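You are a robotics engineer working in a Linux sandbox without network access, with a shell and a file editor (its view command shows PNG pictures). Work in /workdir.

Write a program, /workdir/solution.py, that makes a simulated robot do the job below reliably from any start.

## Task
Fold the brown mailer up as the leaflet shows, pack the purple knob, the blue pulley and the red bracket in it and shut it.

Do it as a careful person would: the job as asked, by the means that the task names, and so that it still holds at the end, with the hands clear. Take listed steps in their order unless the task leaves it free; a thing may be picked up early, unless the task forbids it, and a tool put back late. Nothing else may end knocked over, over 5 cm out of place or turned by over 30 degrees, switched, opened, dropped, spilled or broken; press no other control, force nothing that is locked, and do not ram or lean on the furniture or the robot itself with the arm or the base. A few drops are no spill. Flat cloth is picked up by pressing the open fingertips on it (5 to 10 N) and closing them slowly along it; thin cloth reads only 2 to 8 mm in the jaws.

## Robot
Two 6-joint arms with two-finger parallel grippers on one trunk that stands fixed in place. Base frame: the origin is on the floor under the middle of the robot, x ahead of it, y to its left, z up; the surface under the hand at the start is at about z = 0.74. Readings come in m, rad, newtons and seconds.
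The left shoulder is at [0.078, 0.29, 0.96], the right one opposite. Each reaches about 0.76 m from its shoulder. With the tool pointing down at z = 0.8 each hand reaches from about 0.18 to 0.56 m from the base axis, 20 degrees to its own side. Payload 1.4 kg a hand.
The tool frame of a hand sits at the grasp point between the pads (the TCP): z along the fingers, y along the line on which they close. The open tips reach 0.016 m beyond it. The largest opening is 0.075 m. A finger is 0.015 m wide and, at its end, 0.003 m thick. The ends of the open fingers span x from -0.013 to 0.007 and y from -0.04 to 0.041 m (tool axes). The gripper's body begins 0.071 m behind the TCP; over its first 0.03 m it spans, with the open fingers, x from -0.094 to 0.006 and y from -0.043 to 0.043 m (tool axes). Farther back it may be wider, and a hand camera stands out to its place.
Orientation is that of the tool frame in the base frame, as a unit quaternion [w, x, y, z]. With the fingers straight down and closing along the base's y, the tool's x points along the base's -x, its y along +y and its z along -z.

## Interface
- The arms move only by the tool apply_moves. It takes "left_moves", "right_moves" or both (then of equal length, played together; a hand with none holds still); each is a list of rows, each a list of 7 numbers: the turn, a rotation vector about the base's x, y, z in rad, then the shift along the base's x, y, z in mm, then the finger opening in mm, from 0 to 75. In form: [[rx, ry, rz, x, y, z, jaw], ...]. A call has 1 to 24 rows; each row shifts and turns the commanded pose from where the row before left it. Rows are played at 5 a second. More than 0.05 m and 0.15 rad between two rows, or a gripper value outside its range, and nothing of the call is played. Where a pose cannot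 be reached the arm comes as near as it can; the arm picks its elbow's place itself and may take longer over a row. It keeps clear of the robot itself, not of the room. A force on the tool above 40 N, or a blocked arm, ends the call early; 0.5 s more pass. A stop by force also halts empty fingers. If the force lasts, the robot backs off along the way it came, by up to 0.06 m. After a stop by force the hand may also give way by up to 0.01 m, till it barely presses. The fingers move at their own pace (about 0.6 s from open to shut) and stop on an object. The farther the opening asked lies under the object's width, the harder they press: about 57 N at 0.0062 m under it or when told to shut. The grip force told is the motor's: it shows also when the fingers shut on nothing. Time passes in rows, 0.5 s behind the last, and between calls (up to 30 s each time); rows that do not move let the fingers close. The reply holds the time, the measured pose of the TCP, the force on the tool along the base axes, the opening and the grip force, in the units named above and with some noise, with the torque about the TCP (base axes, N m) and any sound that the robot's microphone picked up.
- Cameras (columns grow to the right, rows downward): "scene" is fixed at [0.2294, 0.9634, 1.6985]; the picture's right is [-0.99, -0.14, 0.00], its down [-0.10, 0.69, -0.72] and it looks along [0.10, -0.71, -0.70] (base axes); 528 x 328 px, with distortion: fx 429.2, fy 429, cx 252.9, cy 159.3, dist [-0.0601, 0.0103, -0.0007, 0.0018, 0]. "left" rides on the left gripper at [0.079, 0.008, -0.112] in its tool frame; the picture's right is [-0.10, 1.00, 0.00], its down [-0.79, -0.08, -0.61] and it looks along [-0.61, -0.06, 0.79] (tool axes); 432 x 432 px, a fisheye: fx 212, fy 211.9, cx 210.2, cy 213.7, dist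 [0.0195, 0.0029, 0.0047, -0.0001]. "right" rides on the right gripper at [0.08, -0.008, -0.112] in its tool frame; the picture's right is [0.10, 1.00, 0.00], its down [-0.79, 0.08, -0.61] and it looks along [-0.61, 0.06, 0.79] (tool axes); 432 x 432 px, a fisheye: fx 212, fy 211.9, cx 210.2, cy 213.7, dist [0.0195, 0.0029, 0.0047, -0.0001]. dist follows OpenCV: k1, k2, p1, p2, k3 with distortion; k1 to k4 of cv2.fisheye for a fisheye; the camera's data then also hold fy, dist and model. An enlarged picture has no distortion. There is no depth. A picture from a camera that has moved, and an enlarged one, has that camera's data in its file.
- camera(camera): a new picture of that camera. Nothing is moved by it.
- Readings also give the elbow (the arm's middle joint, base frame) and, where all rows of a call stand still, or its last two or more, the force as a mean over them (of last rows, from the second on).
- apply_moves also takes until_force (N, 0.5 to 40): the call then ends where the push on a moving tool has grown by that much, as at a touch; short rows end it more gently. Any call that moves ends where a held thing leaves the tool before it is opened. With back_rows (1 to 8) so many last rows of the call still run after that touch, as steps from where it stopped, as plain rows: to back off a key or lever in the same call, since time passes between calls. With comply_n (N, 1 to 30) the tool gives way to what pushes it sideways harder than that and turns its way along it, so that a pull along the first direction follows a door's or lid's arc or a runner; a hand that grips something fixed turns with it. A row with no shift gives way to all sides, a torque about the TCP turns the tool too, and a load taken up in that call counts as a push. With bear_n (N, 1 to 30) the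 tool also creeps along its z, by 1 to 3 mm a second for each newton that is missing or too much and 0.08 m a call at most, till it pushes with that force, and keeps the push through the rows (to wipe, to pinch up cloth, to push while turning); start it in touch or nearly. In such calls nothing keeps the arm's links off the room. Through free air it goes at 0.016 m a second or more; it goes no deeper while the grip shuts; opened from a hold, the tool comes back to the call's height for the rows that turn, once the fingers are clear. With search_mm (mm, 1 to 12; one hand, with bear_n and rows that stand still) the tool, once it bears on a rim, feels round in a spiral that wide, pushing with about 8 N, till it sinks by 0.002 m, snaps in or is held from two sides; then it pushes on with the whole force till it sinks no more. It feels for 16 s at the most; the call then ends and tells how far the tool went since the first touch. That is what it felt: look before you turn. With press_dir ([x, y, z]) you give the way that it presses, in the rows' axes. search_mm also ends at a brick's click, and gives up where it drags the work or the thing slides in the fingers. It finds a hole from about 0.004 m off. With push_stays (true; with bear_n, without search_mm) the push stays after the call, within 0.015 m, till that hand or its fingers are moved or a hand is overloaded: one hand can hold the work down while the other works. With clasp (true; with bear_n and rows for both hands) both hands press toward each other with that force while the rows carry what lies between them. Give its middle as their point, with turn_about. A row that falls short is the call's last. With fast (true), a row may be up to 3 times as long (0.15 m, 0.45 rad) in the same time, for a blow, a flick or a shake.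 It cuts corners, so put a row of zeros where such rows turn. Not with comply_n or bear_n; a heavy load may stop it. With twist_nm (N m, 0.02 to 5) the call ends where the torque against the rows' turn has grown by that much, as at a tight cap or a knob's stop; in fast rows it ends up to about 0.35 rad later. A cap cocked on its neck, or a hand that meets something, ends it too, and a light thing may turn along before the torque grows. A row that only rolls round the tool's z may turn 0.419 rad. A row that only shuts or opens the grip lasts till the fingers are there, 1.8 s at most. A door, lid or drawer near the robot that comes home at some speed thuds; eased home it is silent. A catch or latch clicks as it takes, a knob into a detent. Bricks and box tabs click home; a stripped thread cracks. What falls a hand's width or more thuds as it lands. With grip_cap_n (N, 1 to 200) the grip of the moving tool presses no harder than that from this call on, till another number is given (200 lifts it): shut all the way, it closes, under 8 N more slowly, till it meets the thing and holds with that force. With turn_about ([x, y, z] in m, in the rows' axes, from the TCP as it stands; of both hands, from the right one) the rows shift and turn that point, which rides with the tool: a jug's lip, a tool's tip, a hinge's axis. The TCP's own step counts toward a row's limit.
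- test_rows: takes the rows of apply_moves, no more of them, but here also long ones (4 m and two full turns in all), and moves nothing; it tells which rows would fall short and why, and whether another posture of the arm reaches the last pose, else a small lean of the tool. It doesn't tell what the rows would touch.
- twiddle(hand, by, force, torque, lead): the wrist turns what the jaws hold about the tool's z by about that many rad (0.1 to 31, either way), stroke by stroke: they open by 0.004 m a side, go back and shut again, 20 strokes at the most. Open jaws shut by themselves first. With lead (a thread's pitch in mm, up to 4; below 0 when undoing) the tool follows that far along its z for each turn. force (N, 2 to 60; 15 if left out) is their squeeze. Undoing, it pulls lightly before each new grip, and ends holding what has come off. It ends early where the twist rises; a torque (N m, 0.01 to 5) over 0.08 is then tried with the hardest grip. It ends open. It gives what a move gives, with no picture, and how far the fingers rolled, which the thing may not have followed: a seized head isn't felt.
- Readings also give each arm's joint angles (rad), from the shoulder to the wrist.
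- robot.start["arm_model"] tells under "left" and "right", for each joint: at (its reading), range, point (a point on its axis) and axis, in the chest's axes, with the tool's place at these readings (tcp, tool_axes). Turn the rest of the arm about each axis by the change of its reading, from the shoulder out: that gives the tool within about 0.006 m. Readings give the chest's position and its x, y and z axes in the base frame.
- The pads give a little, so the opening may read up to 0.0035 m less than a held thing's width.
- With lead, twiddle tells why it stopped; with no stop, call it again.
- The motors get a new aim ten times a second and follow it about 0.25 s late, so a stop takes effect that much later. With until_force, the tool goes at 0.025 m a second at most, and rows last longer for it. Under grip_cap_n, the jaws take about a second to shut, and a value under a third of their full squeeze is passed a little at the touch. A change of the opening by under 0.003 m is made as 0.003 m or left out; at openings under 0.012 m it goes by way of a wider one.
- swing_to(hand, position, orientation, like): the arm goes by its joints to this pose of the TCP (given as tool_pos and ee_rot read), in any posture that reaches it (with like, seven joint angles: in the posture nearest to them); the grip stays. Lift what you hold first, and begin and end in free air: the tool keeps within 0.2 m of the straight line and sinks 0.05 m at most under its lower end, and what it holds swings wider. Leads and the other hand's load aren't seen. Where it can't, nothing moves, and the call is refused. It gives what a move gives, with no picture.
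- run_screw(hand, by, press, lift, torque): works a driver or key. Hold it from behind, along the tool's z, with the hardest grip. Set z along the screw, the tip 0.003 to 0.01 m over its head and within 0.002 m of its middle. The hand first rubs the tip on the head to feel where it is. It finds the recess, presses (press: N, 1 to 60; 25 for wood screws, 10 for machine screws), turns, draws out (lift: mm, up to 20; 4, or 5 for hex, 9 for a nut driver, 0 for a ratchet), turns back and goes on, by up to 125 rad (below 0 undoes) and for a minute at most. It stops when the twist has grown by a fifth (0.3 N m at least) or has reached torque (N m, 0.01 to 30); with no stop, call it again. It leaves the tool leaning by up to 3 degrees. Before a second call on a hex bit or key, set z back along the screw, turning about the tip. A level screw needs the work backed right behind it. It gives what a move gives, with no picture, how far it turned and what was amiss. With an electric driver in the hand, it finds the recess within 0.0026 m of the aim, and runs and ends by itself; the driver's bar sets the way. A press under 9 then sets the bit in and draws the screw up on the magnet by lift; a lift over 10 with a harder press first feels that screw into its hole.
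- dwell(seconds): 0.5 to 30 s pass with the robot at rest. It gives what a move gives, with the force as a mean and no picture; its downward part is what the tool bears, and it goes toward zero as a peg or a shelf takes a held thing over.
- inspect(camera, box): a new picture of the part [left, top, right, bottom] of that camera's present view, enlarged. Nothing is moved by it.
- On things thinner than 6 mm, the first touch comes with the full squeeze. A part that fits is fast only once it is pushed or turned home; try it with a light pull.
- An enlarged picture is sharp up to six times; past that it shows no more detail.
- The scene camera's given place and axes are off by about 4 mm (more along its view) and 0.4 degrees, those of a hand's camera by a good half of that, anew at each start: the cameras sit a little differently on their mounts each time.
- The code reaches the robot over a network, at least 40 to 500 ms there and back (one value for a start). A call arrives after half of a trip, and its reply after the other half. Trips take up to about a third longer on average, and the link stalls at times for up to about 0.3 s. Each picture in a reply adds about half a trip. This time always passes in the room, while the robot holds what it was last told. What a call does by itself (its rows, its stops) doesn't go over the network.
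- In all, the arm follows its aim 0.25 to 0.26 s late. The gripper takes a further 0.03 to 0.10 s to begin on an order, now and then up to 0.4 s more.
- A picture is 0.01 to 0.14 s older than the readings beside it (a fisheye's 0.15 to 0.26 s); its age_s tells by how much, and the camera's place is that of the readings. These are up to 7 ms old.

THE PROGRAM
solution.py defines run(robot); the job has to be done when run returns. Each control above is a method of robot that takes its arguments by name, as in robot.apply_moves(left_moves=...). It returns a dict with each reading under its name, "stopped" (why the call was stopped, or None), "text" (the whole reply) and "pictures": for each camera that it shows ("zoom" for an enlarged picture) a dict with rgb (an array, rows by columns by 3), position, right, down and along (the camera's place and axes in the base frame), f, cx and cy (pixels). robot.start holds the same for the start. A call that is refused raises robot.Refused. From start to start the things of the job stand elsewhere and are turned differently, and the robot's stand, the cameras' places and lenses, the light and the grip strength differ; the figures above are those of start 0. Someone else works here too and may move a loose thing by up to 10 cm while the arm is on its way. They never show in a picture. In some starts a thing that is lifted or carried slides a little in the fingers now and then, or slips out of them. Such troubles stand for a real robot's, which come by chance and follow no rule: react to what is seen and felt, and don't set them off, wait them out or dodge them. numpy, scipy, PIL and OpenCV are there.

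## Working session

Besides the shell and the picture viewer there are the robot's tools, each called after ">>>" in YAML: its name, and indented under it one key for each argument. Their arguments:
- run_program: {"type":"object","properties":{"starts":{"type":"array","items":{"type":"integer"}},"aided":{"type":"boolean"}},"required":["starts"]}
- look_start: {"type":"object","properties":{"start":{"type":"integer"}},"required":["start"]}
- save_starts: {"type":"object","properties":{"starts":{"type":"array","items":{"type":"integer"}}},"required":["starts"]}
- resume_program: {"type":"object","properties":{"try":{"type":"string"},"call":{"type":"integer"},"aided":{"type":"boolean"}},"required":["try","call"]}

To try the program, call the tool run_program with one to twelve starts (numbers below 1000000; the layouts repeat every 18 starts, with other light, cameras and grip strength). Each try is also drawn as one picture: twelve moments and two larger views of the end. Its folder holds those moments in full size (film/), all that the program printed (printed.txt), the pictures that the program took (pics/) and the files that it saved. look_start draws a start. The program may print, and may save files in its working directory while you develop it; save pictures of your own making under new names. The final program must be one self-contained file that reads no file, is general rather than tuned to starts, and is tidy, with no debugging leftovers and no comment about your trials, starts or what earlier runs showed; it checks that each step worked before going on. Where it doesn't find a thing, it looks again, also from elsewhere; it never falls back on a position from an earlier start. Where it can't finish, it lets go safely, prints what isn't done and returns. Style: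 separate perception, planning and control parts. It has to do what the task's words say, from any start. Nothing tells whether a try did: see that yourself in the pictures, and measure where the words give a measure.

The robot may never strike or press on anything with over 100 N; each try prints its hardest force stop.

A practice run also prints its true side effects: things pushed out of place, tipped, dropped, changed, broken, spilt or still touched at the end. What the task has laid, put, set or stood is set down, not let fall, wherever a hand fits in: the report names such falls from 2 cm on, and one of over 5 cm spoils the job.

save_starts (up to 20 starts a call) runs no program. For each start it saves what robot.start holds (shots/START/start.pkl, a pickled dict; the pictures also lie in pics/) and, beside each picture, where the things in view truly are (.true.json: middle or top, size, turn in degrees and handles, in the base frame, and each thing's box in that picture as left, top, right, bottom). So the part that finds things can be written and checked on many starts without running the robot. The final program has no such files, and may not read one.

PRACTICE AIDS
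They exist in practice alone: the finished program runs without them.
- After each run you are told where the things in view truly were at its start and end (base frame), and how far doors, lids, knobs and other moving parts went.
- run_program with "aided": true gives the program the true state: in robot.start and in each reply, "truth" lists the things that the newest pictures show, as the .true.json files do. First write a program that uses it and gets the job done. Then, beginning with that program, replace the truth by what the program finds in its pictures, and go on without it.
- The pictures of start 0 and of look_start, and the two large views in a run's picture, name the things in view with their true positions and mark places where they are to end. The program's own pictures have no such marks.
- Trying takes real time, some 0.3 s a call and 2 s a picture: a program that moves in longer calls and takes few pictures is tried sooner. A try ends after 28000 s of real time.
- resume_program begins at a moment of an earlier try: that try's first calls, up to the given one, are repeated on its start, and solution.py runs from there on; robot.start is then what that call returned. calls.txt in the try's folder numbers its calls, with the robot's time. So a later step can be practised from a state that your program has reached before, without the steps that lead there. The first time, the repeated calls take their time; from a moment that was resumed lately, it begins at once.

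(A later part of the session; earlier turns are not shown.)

```bash
cd /workdir; cat dev/steps.py dev/st3.py
```

```text
from mv import *
cosd=lambda a:np.cos(np.radians(a)); sind=lambda a:np.sin(np.radians(a))
def at(C,h,**fixed):
    return lambda p,**kw:aim(C.B,SIDE[h],p,**{**fixed,**kw})
def hold(C,h,u,v,force=15,above=25,**kw):
    f=at(C,h,**kw)
    return [f((u,v,above))],[f((u,v,THICK),step=10),f((u,v,THICK),push=(0,0,-force))]
def local_err(C,h): return C.B[:3,:3].T@C.err(h)*[1,SIDE[h],1]
def truth_angles(C): return {k:C.truth['brown mailer '+v]['now'] for k,v in TRUE.items() if 'brown mailer '+v in C.truth}
def pry(C,h,hinge,out,R,rise=36,N=8,others=({},{}),yaw=0,finger=1,extra=(0,0),above=80,jaw=46):
    """lift the free edge that lies R beyond the hinge point in direction out"""
    o=np.array(out,float); f=at(C,h,yaw=yaw,lean=8*o+extra,jaw=jaw,finger=finger); H=np.array(hinge,float)
    P=lambda x,z:(*(H+o*x),z); push=lambda a,b:(*(-a*o),-b)
    C.move({h:[f(P(R+6,above)),f(P(R+6,15))],**others[0]})
    C.move({h:[f(P(R+6,0),step=8),f(P(R+6,0),push=push(0,6))],**others[1]},'touch'); C.level(h); C.locate()
    C.move({h:[f(P(R+2,0),push=push(2,6)),f(P(R-1,0),push=push(4,6)),f(P(R-1,0),push=push(6,5)),f(P(R-1,0),push=push(N,3))]},'edge')
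    C.move({h:[f(P(R-1,2),push=push(N,0))]+[f(P((R-1)*cosd(a),2+R*sind(a)),push=push(N,0),step=4) for a in np.linspace(0,rise,5)[1:]]},'carry')
    return f,P
def back_wall(C,h='left',fore=-18):
    o=OTHER[h]
    up,down=hold(C,o,165,10,force=18,yaw=0,lean=(-18,22),jaw=0)
    C.touch=('wingL','lid','back','tuck','bearL')
    f,P=pry(C,h,(197,87),(0,1),49,36,8,({o:up},{o:down}),extra=(fore,0),above=60)
    C.move({h:[f(P(46,32)),f(P(60,30))]},'off')
    back_over(C,h,fore)
def back_over(C,h='left',fore=-18):
    o=OTHER[h]; C.touch=('wingL','lid','back','tuck','bearL')
    off,_=hold(C,o,165,10,force=18,yaw=0,lean=(-18,22),jaw=0); up,down=hold(C,o,-35,15,yaw=-70,lean=(-10,30),jaw=20)
    w=at(C,h,lean=(-5,48)); w0=at(C,h,lean=(fore+4,48))
    C.move({h:[w0((185,152,30)),w0((185,144,3),step=8)],o:off+up+down},'ready')
    C.move({h:[w0((185,110,3),step=6)]},'wedge')
    arc=lambda a,r,v,**kw:w((61.5+r*cosd(a),v,r*sind(a)),step=10,**kw)
    C.move({h:[w0((179,98,21),step=8),arc(25,110,88)]},'a25')
    C.move({h:[arc(40,90,80),arc(55,72,78)]},'a55')
    C.move({h:[arc(70,60,76),arc(85,52,76)]},'a85')
    C.move({h:[arc(100,50,76),arc(115,50,76)]},'a115'); C.shot('a115',o)
    C.move({h:[arc(128,50,76),arc(140,50,76)]},'a140'); C.shot('a140',h)
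    C.dwell(4)
    C.move({h:[arc(110,50,76),arc(80,55,76),arc(50,70,80),w((110,170,60))]},'free')
MIR=np.diag([1,-1,1,1.])
def local(C,h,T): return C.B@(T if h=='left' else MIR@T@MIR)
def held(C,h,panel,G,jaw=0):
    return lambda step=10,push=(0,0,0),**ang:Aim(local(C,h,panel_poses(ang)[panel]@G),jaw,C.B[:3,:3]@(np.array(push,float)*[1,SIDE[h],1]),step)
def back_pinch(C,h='left',fore=-14,phi=35):
    o=OTHER[h]; C.touch=('wingL','lid','back','tuck','bearL')
    off,_=hold(C,o,165,10,force=18,yaw=0,lean=(-18,22),jaw=0); up,down=hold(C,o,0,-25,20,yaw=-20,lean=(-15,25),jaw=0)
    R=rx(-90)@ry(fore)@DOWN; G=pose(R,np.array([197,87+22,THICK/2])-R@[-1.5,0,TIP])
    T=panel_poses(dict(wingL=phi))['wingL']@G
    def fork(v,z,J=30,step=8): return Aim(local(C,h,pose(T[:3,:3],np.array([197,v,z])-T[:3,:3]@[-1.5,J/2,TIP])),J,np.zeros(3),step)
    g=held(C,h,'wingL',G)
    C.move({h:[fork(150,30,step=30),fork(142,6)],o:off+up+down},'ready')
    C.move({h:[fork(120,7),g(wingL=phi,step=5)._replace(jaw=8),g(wingL=phi)]},'pinch',wait=3)
    for th,la in ((20,0),(45,-5),(70,-25),(95,-50),(120,-75),(135,-90),(150,-105)):
        C.move({h:[g(wingL=phi,back=th,lid=la)]},f'th{th}')
    C.shot('over',o); C.dwell(3)
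    C.move({h:[g(wingL=phi,back=th,lid=la) for th,la in((130,-85),(110,-68),(88,-50))]},'back')
    T=g(wingL=phi,back=88,lid=-50); C.move({h:[T._replace(jaw=25),T._replace(jaw=25),T._replace(jaw=25,T=T.T@pose(None,[0,0,-45]))]},'free'); C.shot('free',h)
def wing_grip(C,h,th,phi,fore,lid=0,B=None,push=(0,0,0),step=12,jaw=0,lift=0):
    R=rx(-90)@ry(fore)@DOWN; G=pose(R,np.array([197,120,THICK/2])-R@[-3,0,TIP-11])
    T=pose(None,[0,0,lift])@panel_poses(dict(back=th,lid=lid,wingL=phi))['wingL']@G; B=C.B if B is None else B
    return Aim(B@(T if h=='left' else MIR@T@MIR),jaw,B[:3,:3]@(np.array(push,float)*[1,SIDE[h],1]),step)
def back2(C,h='left',goal=pose(None,[410,0,TABLE])):
    o=OTHER[h]; C.touch=('wingL','lid','back','tuck','bearL')
    off,_=hold(C,o,165,10,force=18,yaw=0,lean=(-18,22),jaw=0); fl=lambda:hold(C,o,-25,-10,20,yaw=-20,lean=(-15,25),jaw=0); up,down=fl()
    g=lambda *a,**k:wing_grip(C,h,*a,**k); T=g(0,35,-14).T
    def fork(v,z,J=30,step=8):
        R=(inv(C.B)@T)[:3,:3]; R=R if h=='left' else MIR[:3,:3]@R@MIR[:3,:3]
        return Aim(local(C,h,pose(R,np.array([200,v,z])-R@[-1.5,J/2,TIP])),J,np.zeros(3),step)
    C.move({h:[fork(150,30,step=30),fork(142,6)],o:off+up+down},'ready')
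    C.move({h:[fork(120,7),g(0,35,-14,step=5,jaw=8),g(0,35,-14)]},'pinch',wait=3)
    C.move({h:[g(20,35,-14),g(45,30,-5)]},'45')
    C.move({h:[g(60,25,10)]},'60',wait=2)
    C.move({h:[g(75,18,18)]},'75',wait=2)
    C.move({h:[g(90,10,22)]},'90',wait=2)
    C.move({h:[g(96,10,22)]},'96',wait=2)
    C.move({h:[g(90,10,22)]},'90',wait=2)
    C.move({h:[g(70,15,18)]},'70',wait=2)
    C.move({h:[g(55,18,15)]},'55',wait=2)
    C.move({o:up},'off')
    C.move({h:[g(55,18,15,B=goal,lift=3),g(55,18,15,B=goal)]},'moved'); C.B=goal; C.shot('moved',o)
    if C.robot: C.status('goal',h)
    C.locate(); up,down=fl()
    C.move({o:up+down},'hold')
    C.move({h:[g(75,12,25),g(95,4,40,push=(0,0,-4)),g(115,0,48,push=(0,0,-10))]},'115')
    C.move({o:up+[at(C,o,yaw=-20,lean=(-10,30))((-60,150,110))]},'off')
    C.move({h:[g(130,-3,48,lid=-3,push=(0,0,-10))]},'130')
    C.move({h:[g(146,-5,48,lid=-5,push=(0,0,-10))]},'146'); C.shot('over',o); C.dwell(4,'held')
    C.move({h:[g(125,0,48,push=(0,0,-6)),g(105,0,48,push=(0,0,-2)),g(87,0,48)]},'87')
    T=g(87,0,48,jaw=25); C.move({h:[T,T,T._replace(T=T.T@pose(None,[0,0,-45]))]},'free'); C.shot('free',h)
def front_wall(C,h='left'):
    o=OTHER[h]; C.touch=('front','floor','fearL','fearR')
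    far=at(C,o,yaw=-60,lean=(-10,30))((-30,130,110)); f0=at(C,h,yaw=-60,lean=(-8,0),jaw=36)
    C.move({h:[f0((-20,190,140)),f0((-125,110,100))],o:[far]},"ready")
    pry2(C,h,(-61.5,-21),(-1,0),58.5,38,10,holder(C,o,32,30,yaw=-90,lean=(-5,36)),yaw=-90,finger=-1,jaw=24,extra=(0,24),above=70,force=24,tilt=15)
    H=holder(C,o,22,65,yaw=-90,lean=(-10,36)); shift=[holder(C,o,32,30,yaw=-90,lean=(-5,36))(15),H(15),H(THICK,step=10),H(THICK,push=(0,0,-24))]
    def g(a,push=3,lean=12):
        d=np.array([-cosd(a),sind(a)]); n=np.array([sind(a),cosd(a)]); pad=np.array([-sind(lean),cosd(lean)])
        tip=58.5*d-1.4*n-15*pad if a<90-lean else 43.5*d-1.4*n
        return at(C,h,yaw=-90,lean=(-lean,22),jaw=36,finger=-1,step=8)((-61.5+tip[0],68,1.4+tip[1]),push=(push*n[0],0,push*n[1]))
    s=at(C,h,yaw=-90,lean=(-12,22),jaw=36,finger=-1)
    C.move({h:[s((-130,68,34)),s((-128,68,4),step=10)],o:shift},'seat')
    C.move({h:[s((-116,68,4),step=5),g(30),g(42)]},'42')
    C.move({h:[g(a) for a in(54,66,78,90)]},'90')
    C.move({h:[g(a,4) for a in(105,120,135,150)]},'150'); C.shot('over',o); C.dwell(4,'held')
    C.move({h:[g(a,0) for a in(130,110,90,80)]+[s((-68,68,75))]},'free'); C.shot('free',h)

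def pry2(C,h,hinge,out,R,rise,N,holder,yaw=0,finger=1,extra=(0,0),above=80,jaw=46,force=22,up=30,tilt=8):
    """holder: function(z,push,step) in the other hand's frame"""
    g=OTHER[h]; o=np.array(out,float); f=at(C,h,yaw=yaw,lean=tilt*o+extra,jaw=jaw,finger=finger); H=np.array(hinge,float)
    P=lambda x,z:(*(H+o*x),z); push=lambda a,b:(*(-a*o),-b); back=lambda a:holder(THICK,push=(a*o[0],-a*o[1],-force))
    C.move({h:[f(P(R+7,above)),f(P(R+7,15))],g:[holder(max(above,up)),holder(up)]})
    C.move({h:[f(P(R+7,0),step=8),f(P(R+7,0),push=push(0,6))],g:[holder(THICK,step=10),back(0)]},'touch'); C.level(h)
    C.move({h:[f(P(R+2,0),push=push(2,6)),f(P(R-1,0),push=push(4,6)),f(P(R-1,0),push=push(6,5)),f(P(R-1,0),push=push(N,3))],g:[back(0),back(1),back(2.5),back(N/2)]},'edge')
    C.move({h:[f(P(R-1,2),push=push(N,0))]+[f(P((R-1)*cosd(a),2+R*sind(a)),push=push(N,0),step=4) for a in np.linspace(0,rise,5)[1:]]},'carry')
    e=R*cosd(rise),R*sind(rise)
    C.move({h:[f(P(e[0]+6,e[1])),f(P(R+10,e[1]))],g:[back(0)]},'off')
    return f,P
def holder(C,h,u,v,**kw):
    f=at(C,h,**kw); return lambda z,**k:f((u,v,z),**k)
def front2(C,h='left',N=10,V=19,top=152):
    o=OTHER[h]; C.touch=('front','floor','fearL','fearR'); v=30
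    H=lambda z,back=None,**k:at(C,o,yaw=-92,lean=(-11,41))((25,24,z),push=(0,0,0) if back is None else (-back,0,-V),**k)
    f=lambda u,z,push=(0,0,0),t=15,s=18,step=30:at(C,h,yaw=-90,finger=-1,jaw=24,lean=(-t,s))((u,v,z),push=push,step=step)
    far=at(C,o,yaw=-70,lean=(-10,35))((-10,100,110)); f0=at(C,h,yaw=-60,lean=(-8,10),jaw=24)
    C.move({h:[f0((-20,190,140)),f0((-125,110,100)),f(-127,70),f(-127,15)],o:[far,far,far,H(75),H(25)]},'ready')
    C.move({h:[f(-127,0,step=8),f(-127,0,(0,0,-6))],o:[H(THICK,step=10),H(THICK,0)]},'touch'); C.level(h)
    C.move({h:[f(-122,0,(2,0,-6)),f(-119,0,(4,0,-6)),f(-119,0,(6,0,-5)),f(-119,0,(N,0,-3))],o:[H(THICK,b) for b in(0,1,3,N*0.6)]},'edge')
    def g(a):
        r=np.interp(a,[25,50,80],[57.5,51,44]); lag=np.interp(a,[25,50,80],[0,7,0]); n=np.array([sind(a),0,cosd(a)]); M=0.0042*(0.45*a+6)/0.044
        w=np.interp(a,[25,55],[1,0]); push=w*np.array([N,0,0])+(1-w)*M*n; b=a-lag
        return f(-61.5-r*cosd(b)-(1-w)*1.4*n[0],2+r*sind(b),push,t=np.interp(a,[90,145],[15,32]),s=np.interp(a,[25,110],[18,42]),step=5 if a<50 else 9),H(THICK,0.6*push[0])
    def go(angles,tag):
        P=[g(a) for a in angles]; C.ang['front']=angles[-1]; C.move({h:[p[0] for p in P],o:[p[1] for p in P]},tag)
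    go([0,4,8,12,16,20,25],'25'); go([29,33,37,41,45,50,58],'58'); go([66,74,82,90],'90'); go([100,110,120],'120'); go([128,136,144,top],'over')
    C.shot('over',o); C.dwell(5,'held'); go([140,125,110],'110')
    C.ang['front']=80; C.move({h:[f(-66,46,s=35),f(-71,50,s=30),f(-71,80,s=30)],o:[H(THICK,0),H(THICK,0),H(THICK,0),H(30)]},'free'); C.shot('free',h)
class Wing:
    """poses of a hand that pinches the lid's wing"""
    def __init__(s,C,h,u=182): s.C,s.h,s.u,s.dv=C,h,u,0
    def T(s,th,phi,fore,pitch=0,lift=0,lid=0):
        R=rx(-90)@ry(fore)@DOWN; G=pose(R,np.array([s.u,120,THICK/2])-R@[-3,0,TIP-11])
        return pose(None,[0,s.dv,lift])@about([-61.5,0,THICK/2],[0,-1,0],np.radians(pitch))@panel_poses(dict(back=th,wingL=phi,lid=lid))['wingL']@G
    def __call__(s,th,phi,fore,pitch=0,lift=0,lid=0,B=None,push=(0,0,0),step=14,jaw=0):
        B=s.C.B if B is None else B; T=s.T(th,phi,fore,pitch,lift,lid)
        return Aim(B@(T if s.h=='left' else MIR@T@MIR),jaw,B[:3,:3]@(np.array(push,float)*[1,SIDE[s.h],1]),step)
    def refit(s,th,phi,fore):
        g=lambda T:app(T,[-3,0,TIP-11]); p=g(inv(s.C.B)@s.C.arm[s.h].true())*[1,SIDE[s.h],1]; n=g(s.T(th,phi,fore)); rad=lambda p:np.hypot(p[0]-61.5,p[2]-1.4)
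        s.u+=np.clip(rad(p)-rad(n),-6,6); s.dv+=p[1]-n[1]; s.C.log('refit',round(s.u,1),round(s.dv,1),np.round(p-n))
def back3(C,h='left',goal=pose(None,[400,0,TABLE])):
    o=OTHER[h]; C.touch=('wingL','lid','back','tuck','bearL'); g=Wing(C,h)
    off,_=hold(C,o,165,10,force=18,yaw=0,lean=(-18,22),jaw=0); fl=lambda:hold(C,o,-25,0,20,yaw=-20,lean=(-15,25),jaw=0); up,down=fl()
    def fork(v,z,J=30,step=8):
        R=g.T(0,35,-14)[:3,:3]; return Aim(local(C,h,pose(R,np.array([g.u+3,v,z])-R@[-1.5,J/2,TIP])),J,np.zeros(3),step)
    C.move({h:[fork(150,30,step=30),fork(142,6)],o:off+up+down},'ready')
    C.move({h:[fork(120,7),g(0,35,-14,step=5,jaw=8),g(0,35,-14)]},'pinch',wait=3)
    C.move({h:[g(20,35,-14),g(45,30,-5),g(60,25,10),g(75,18,18),g(98,10,22)]},'98',wait=3)
    C.move({h:[g(75,15,18),g(55,18,15)]},'55'); C.ang['back']=55
    C.move({o:up},'off')
    C.move({h:[g(55,18,15,B=goal,lift=3),g(55,18,15,B=goal)]},'moved'); C.B=goal
    C.locate(); g.refit(55,18,15)
    up,down=hold(C,o,-88,0,18,above=30,yaw=-30,lean=(-15,25),jaw=0)
    C.move({o:up+down},'hold')
    C.move({h:[g(50,18,15,10),g(45,15,18,25),g(42,12,22,40),g(42,10,24,52)]},'pitch',wait=6); C.snap('pitch',at=(0,0,100),half=80)
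    C.move({o:[up[0],hold(C,o,-110,60,above=70,yaw=-30,lean=(-15,25))[0][0]]},'off')
    C.move({h:[g(45,12,22,40),g(48,15,18,25),g(50,18,15,10),g(52,18,15)]},'down')
    C.locate(); g.refit(52,18,15); up,down=fl(); C.ang['front']=22
    C.move({o:[hold(C,o,-25,0,above=60,yaw=-20,lean=(-15,25))[0][0]]+up+down},'hold')
    C.move({h:[g(75,12,25),g(94,4,38,push=(0,0,-3))]},'94'); C.ang['back']=94
    C.move({h:[g(96,4,39,push=(0,0,-6))],o:up+[at(C,o,yaw=-20,lean=(-15,25))((-85,0,75)),at(C,o,yaw=-20,lean=(-10,30))((-90,190,110))]},'off')
    for th,l in ((108,-2),(122,-5),(137,-8),(150,-10)): C.move({h:[g(th,0,44,lid=l,push=(0,0,-6))]},str(th)); C.ang['back']=th
    C.shot('over',o); C.dwell(6,'held')
    C.move({h:[g(125,0,44,lid=-5,push=(0,0,-4)),g(105,0,44,lid=-4,push=(0,0,-2)),g(90,0,44,lid=-3)]},'87'); C.ang['back']=87
    T=g(90,0,44,lid=-3,jaw=30); C.move({h:[T,T,T._replace(T=T.T@pose(None,[0,0,-70]))]},'free'); C.shot('free',h)
from st2 import *
from scipy.optimize import least_squares
PIV={'front':(-61.5,0),'back':(61.5,0),'lid':(119,0),'tuck':(238.6,0)}
for n,s_ in (('L',1),('R',-1)): PIV.update({'bear'+n:(91,95*s_),'fear'+n:(-91.3,95*s_),'outer'+n:(0,98.3*s_),'top'+n:(0,156.4*s_),'inner'+n:(0,163*s_),'wing'+n:(177,87*s_)})
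def true_state(C):
    """box pose (6 DOF) and angles from the listed panels"""
    T={k:C.truth['brown mailer '+v] for k,v in TRUE.items() if 'brown mailer '+v in C.fresh}
    A={**{k:C.truth['brown mailer '+v]['now'] for k,v in TRUE.items() if 'brown mailer '+v in C.truth}}; free=[k for k in ('front','back','lid') if k not in T]
    m=C.truth['brown mailer']; B0=truth_box([m])
    def un(x): return B0@pose(rotv(x[3:6]/200),x[:3]),{**A,**{k:A.get(k,0)+x[6+i] for i,k in enumerate(free)}}
    def res(x):
        B,a=un(x); PT=panel_poses(a); r=[app(B,[0,0,1.4])-1000*np.array(m['centre'])] if 'brown mailer' in C.fresh else []
        for k,t in T.items():
            F=B@PT[k]; r.append(app(F,[*PIV[k],1.4])-1000*np.array(t['pivot'])); r.append(60*(F[:3,:3]@[*PANELS[k][2],0]-t['axis']))
        return np.r_[np.ravel(r),x[6:]*0.02,x[:6]*0.002]
    o=least_squares(res,np.zeros(6+len(free))); B,a=un(o.x)
    return B,a,np.sqrt(np.mean(o.fun**2))
def flat(B): return pose(rz(np.degrees(np.arctan2(-B[0,1],B[1,1]))),[B[0,3],B[1,3],TABLE])
def pitched(a,u): return about([u,0,THICK/2],[0,1,0],np.radians(a))
def mir(h,T): return T if h=='left' else MIR@T@MIR
def vecm(h,B,v): return B[:3,:3]@(np.array(v,float)*[1,SIDE[h],1])
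class Front:
    """a hand that pinches the front wall; G is the tool in the wall's flat coordinates as the left hand sees it"""
    def __init__(s,C,h,v=48,side=15,depth=28):
        s.C,s.h=C,h; R=ry(-90)@rx(-side)@rz(-90)@DOWN; s.G=pose(R,np.array([-120+depth,v,THICK/2])-R@[-1.5,0,TIP])
    def __call__(s,a=90,B=None,push=(0,0,0),jaw=0,step=14,back=0,extra=0):
        B=s.C.B if B is None else B; T=panel_poses(dict(front=a))['front']@s.G
        T=about(app(T,[0,0,TIP]),[0,1,0],np.radians(extra))@T@pose(None,[0,0,-back])
        return Aim(B@mir(s.h,T),jaw,vecm(s.h,s.C.B,push),step)
    def refit(s,B,a):
        G=inv(panel_poses(dict(front=a))['front'])@mir(s.h,inv(B)@s.C.arm[s.h].true()); D=inv(s.G)@G
        s.C.log('front grip',np.round(app(G,[-1.5,0,TIP]),1),np.round(np.degrees(vec(D[:3,:3])),1)); s.G=G
def back_over(C,g,h='left',fore=30):
    o=OTHER[h]; fl=at(C,o,yaw=-30,lean=(-22,25)); C.touch=('wingL','lid'); C.ang=dict(back=55,wingL=18)
    C.move({o:[fl((-30,0,30)),fl((-30,0,THICK),step=10),fl((-30,0,THICK),push=(0,0,-20))]},'hold')
    C.move({h:[g(75,12,25),g(94,4,fore,push=(0,0,-3))]},'94',ang=dict(back=94,wingL=4))
    C.move({h:[g(96,4,fore,push=(0,0,-6))],o:[fl((-30,0,THICK)),fl((-42,0,20)),fl((-85,0,45)),at(C,o,yaw=-40,lean=(-15,30))((-110,190,110))]},'off')
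    for th,l in ((122,-5),(152,-10)): C.move({h:[g(th-14,0,fore,lid=l+2,push=(0,0,-6)),g(th,0,fore,lid=l,push=(0,0,-6))]},str(th),ang=dict(back=th,lid=l,wingL=0))
    C.dwell(6,'held')
    C.move({h:[g(125,0,fore,lid=-5,push=(0,0,-4)),g(105,0,fore,lid=-4,push=(0,0,-2)),g(84,2,fore,lid=-2)]},'84',ang=dict(back=84,lid=-2))
def front_tilt(C,g,h='left',fore=30,lift=120,air=pose(rz(18),[385,10,TABLE])):
    C.locate(); g.refit(89,2,fore); C.touch=('wingL','lid'); C.ang=dict(back=80)
    C.move({h:[g(76,5,fore,lift=20),g(68,7,fore,lift=50),g(60,8,fore,lift=lift,B=air,step=20)]},'tilt',ang=dict(back=68,lid=0,tilt=14,lift=lift),wait=2); C.B=air
def front_pinch(C,g,h='left',fore=30,t=50,lift=120,goal=pose(None,[395,-20,TABLE])):
    o=OTHER[h]; f=Front(C,o,56,22); C.touch=('wingL','lid','front'); air=C.B
    B,A=(air@pose(None,[0,0,lift])@pitched(14,61.5),{}) if C.robot is None else true_state(C)[:2]
    tilt=np.degrees(np.arcsin(-B[2,0])); level=B@inv(pitched(tilt,61.5)); C.B=flat(level); C.log('air',tilt,inv(air)@level)
    E=app(inv(C.B)@B@panel_poses(A)['front'],[-120,SIDE[o]*56,1.4]); R=ry(-t)@rx(-22)@rz(-90)@DOWN
    k=lambda du,dz,step=30:Aim(C.B@about([0,SIDE[o]*56,E[2]],[1,0,0],np.arcsin(B[2,1]))@mir(o,pose(R,np.array([E[0]+du,56,E[2]+dz])-R@[-1.5,0,TIP])),46,np.zeros(3),step)
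    C.move({o:[k(-25,25)]},'pre'); C.shot('air',o); C.move({o:[k(-16,2),k(28,0,step=10)]},'fork'); C.shot('fork',o)
    T=f(90-t-26,level@pitched(26,61.5))
    C.move({o:[T._replace(T=lerp(k(28,0).T,T.T,0.7),jaw=40),T._replace(jaw=12),T]},'pinch',wait=3,ang=dict(tilt=26,front=14,back=80))
    if C.robot: B,A,e=true_state(C); f.refit(B,A['front'])
    D=inv(air@pose(None,[0,0,lift]))@level; L=[];F=[]
    for w in np.linspace(0,1,15)[1:]:
        Bw=lerp(air,goal,np.interp(w,[.3,.9],[0,1])); z=lift*np.interp(w,[.3,1],[1,0]); th=np.interp(w,[0,1],[60,80])
        L.append(g(th,np.interp(w,[0,1],[8,3]),fore,lift=z,B=Bw,step=40)); F.append(f(np.interp(w,[0,.3,.8],[14,50,90]),Bw@pose(None,[0,0,z])@lerp(D,np.eye(4),min(1,w*1.5))@pitched((80-th)*26/20,61.5),step=40))
    C.move({h:L,o:F},'down',ang=dict(front=90,tilt=0,lift=0)); C.B=goal
    C.move({o:[F[-1]._replace(push=np.array([0,0,-8.]))]},'press')
    T=L[-1]._replace(jaw=30,step=20); C.move({h:[T,T,T._replace(T=T.T@pose(None,[0,0,-60]))]},'free')
    if C.robot: B,A,e=true_state(C); f.refit(B,A['front'])
    C.move({o:[f(90),f(90,push=(0,0,-12))]},'placed'); C.shot('placed',h); C.locate()
    return f

def back_crease(C,g,h='left',fore=30,top=156):
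    o=OTHER[h]; C.touch=('wingL','lid','back'); C.ang=dict(back=96,wingL=4); p=at(C,o,yaw=-40,lean=(0,20))
    C.move({h:[g(110,2,fore,lid=-2,push=(0,0,-6)),g(124,0,fore,lid=-4,push=(0,0,-6)),g(138,0,fore,lid=-6,push=(0,0,-6))],o:[p((-40,240,120)),p((45,220,90))]},'138',ang=dict(back=132,lid=0,wingL=0))
    def k(a,F,dz=0): return p((61.5-47*cosd(180-a)+1.4*sind(a),40,1.4+47*sind(a)+1.4+dz),push=(0,0,-F),step=30 if dz else 8)
    C.move({o:[p((36,130,65)),k(134,0,18),k(136,3)]},'land')
    C.move({o:[k(143,6),k(150,8),k(top,9)],h:[g(143,-1,fore,lid=-8,push=(0,0,-4)),g(148,-3,fore,lid=-10,push=(0,0,-4)),g(152,-5,fore,lid=-10,push=(0,0,-4))]},'crease',ang=dict(back=top,lid=-10))
    C.dwell(9,'held')
    C.move({o:[k(146,0),k(140,0,25),p((36,130,70)),p((30,230,100))],h:[g(142,0,fore,lid=-6,push=(0,0,-5))]},'off',ang=dict(back=136,lid=0))
    C.move({h:[g(125,0,fore,lid=-4,push=(0,0,-4)),g(105,0,fore,lid=-3,push=(0,0,-2)),g(90,2,fore,lid=-1)],o:[at(C,o,yaw=-40,lean=(-15,25))((-110,190,160))]},'90',ang=dict(back=90,lid=-1))
```

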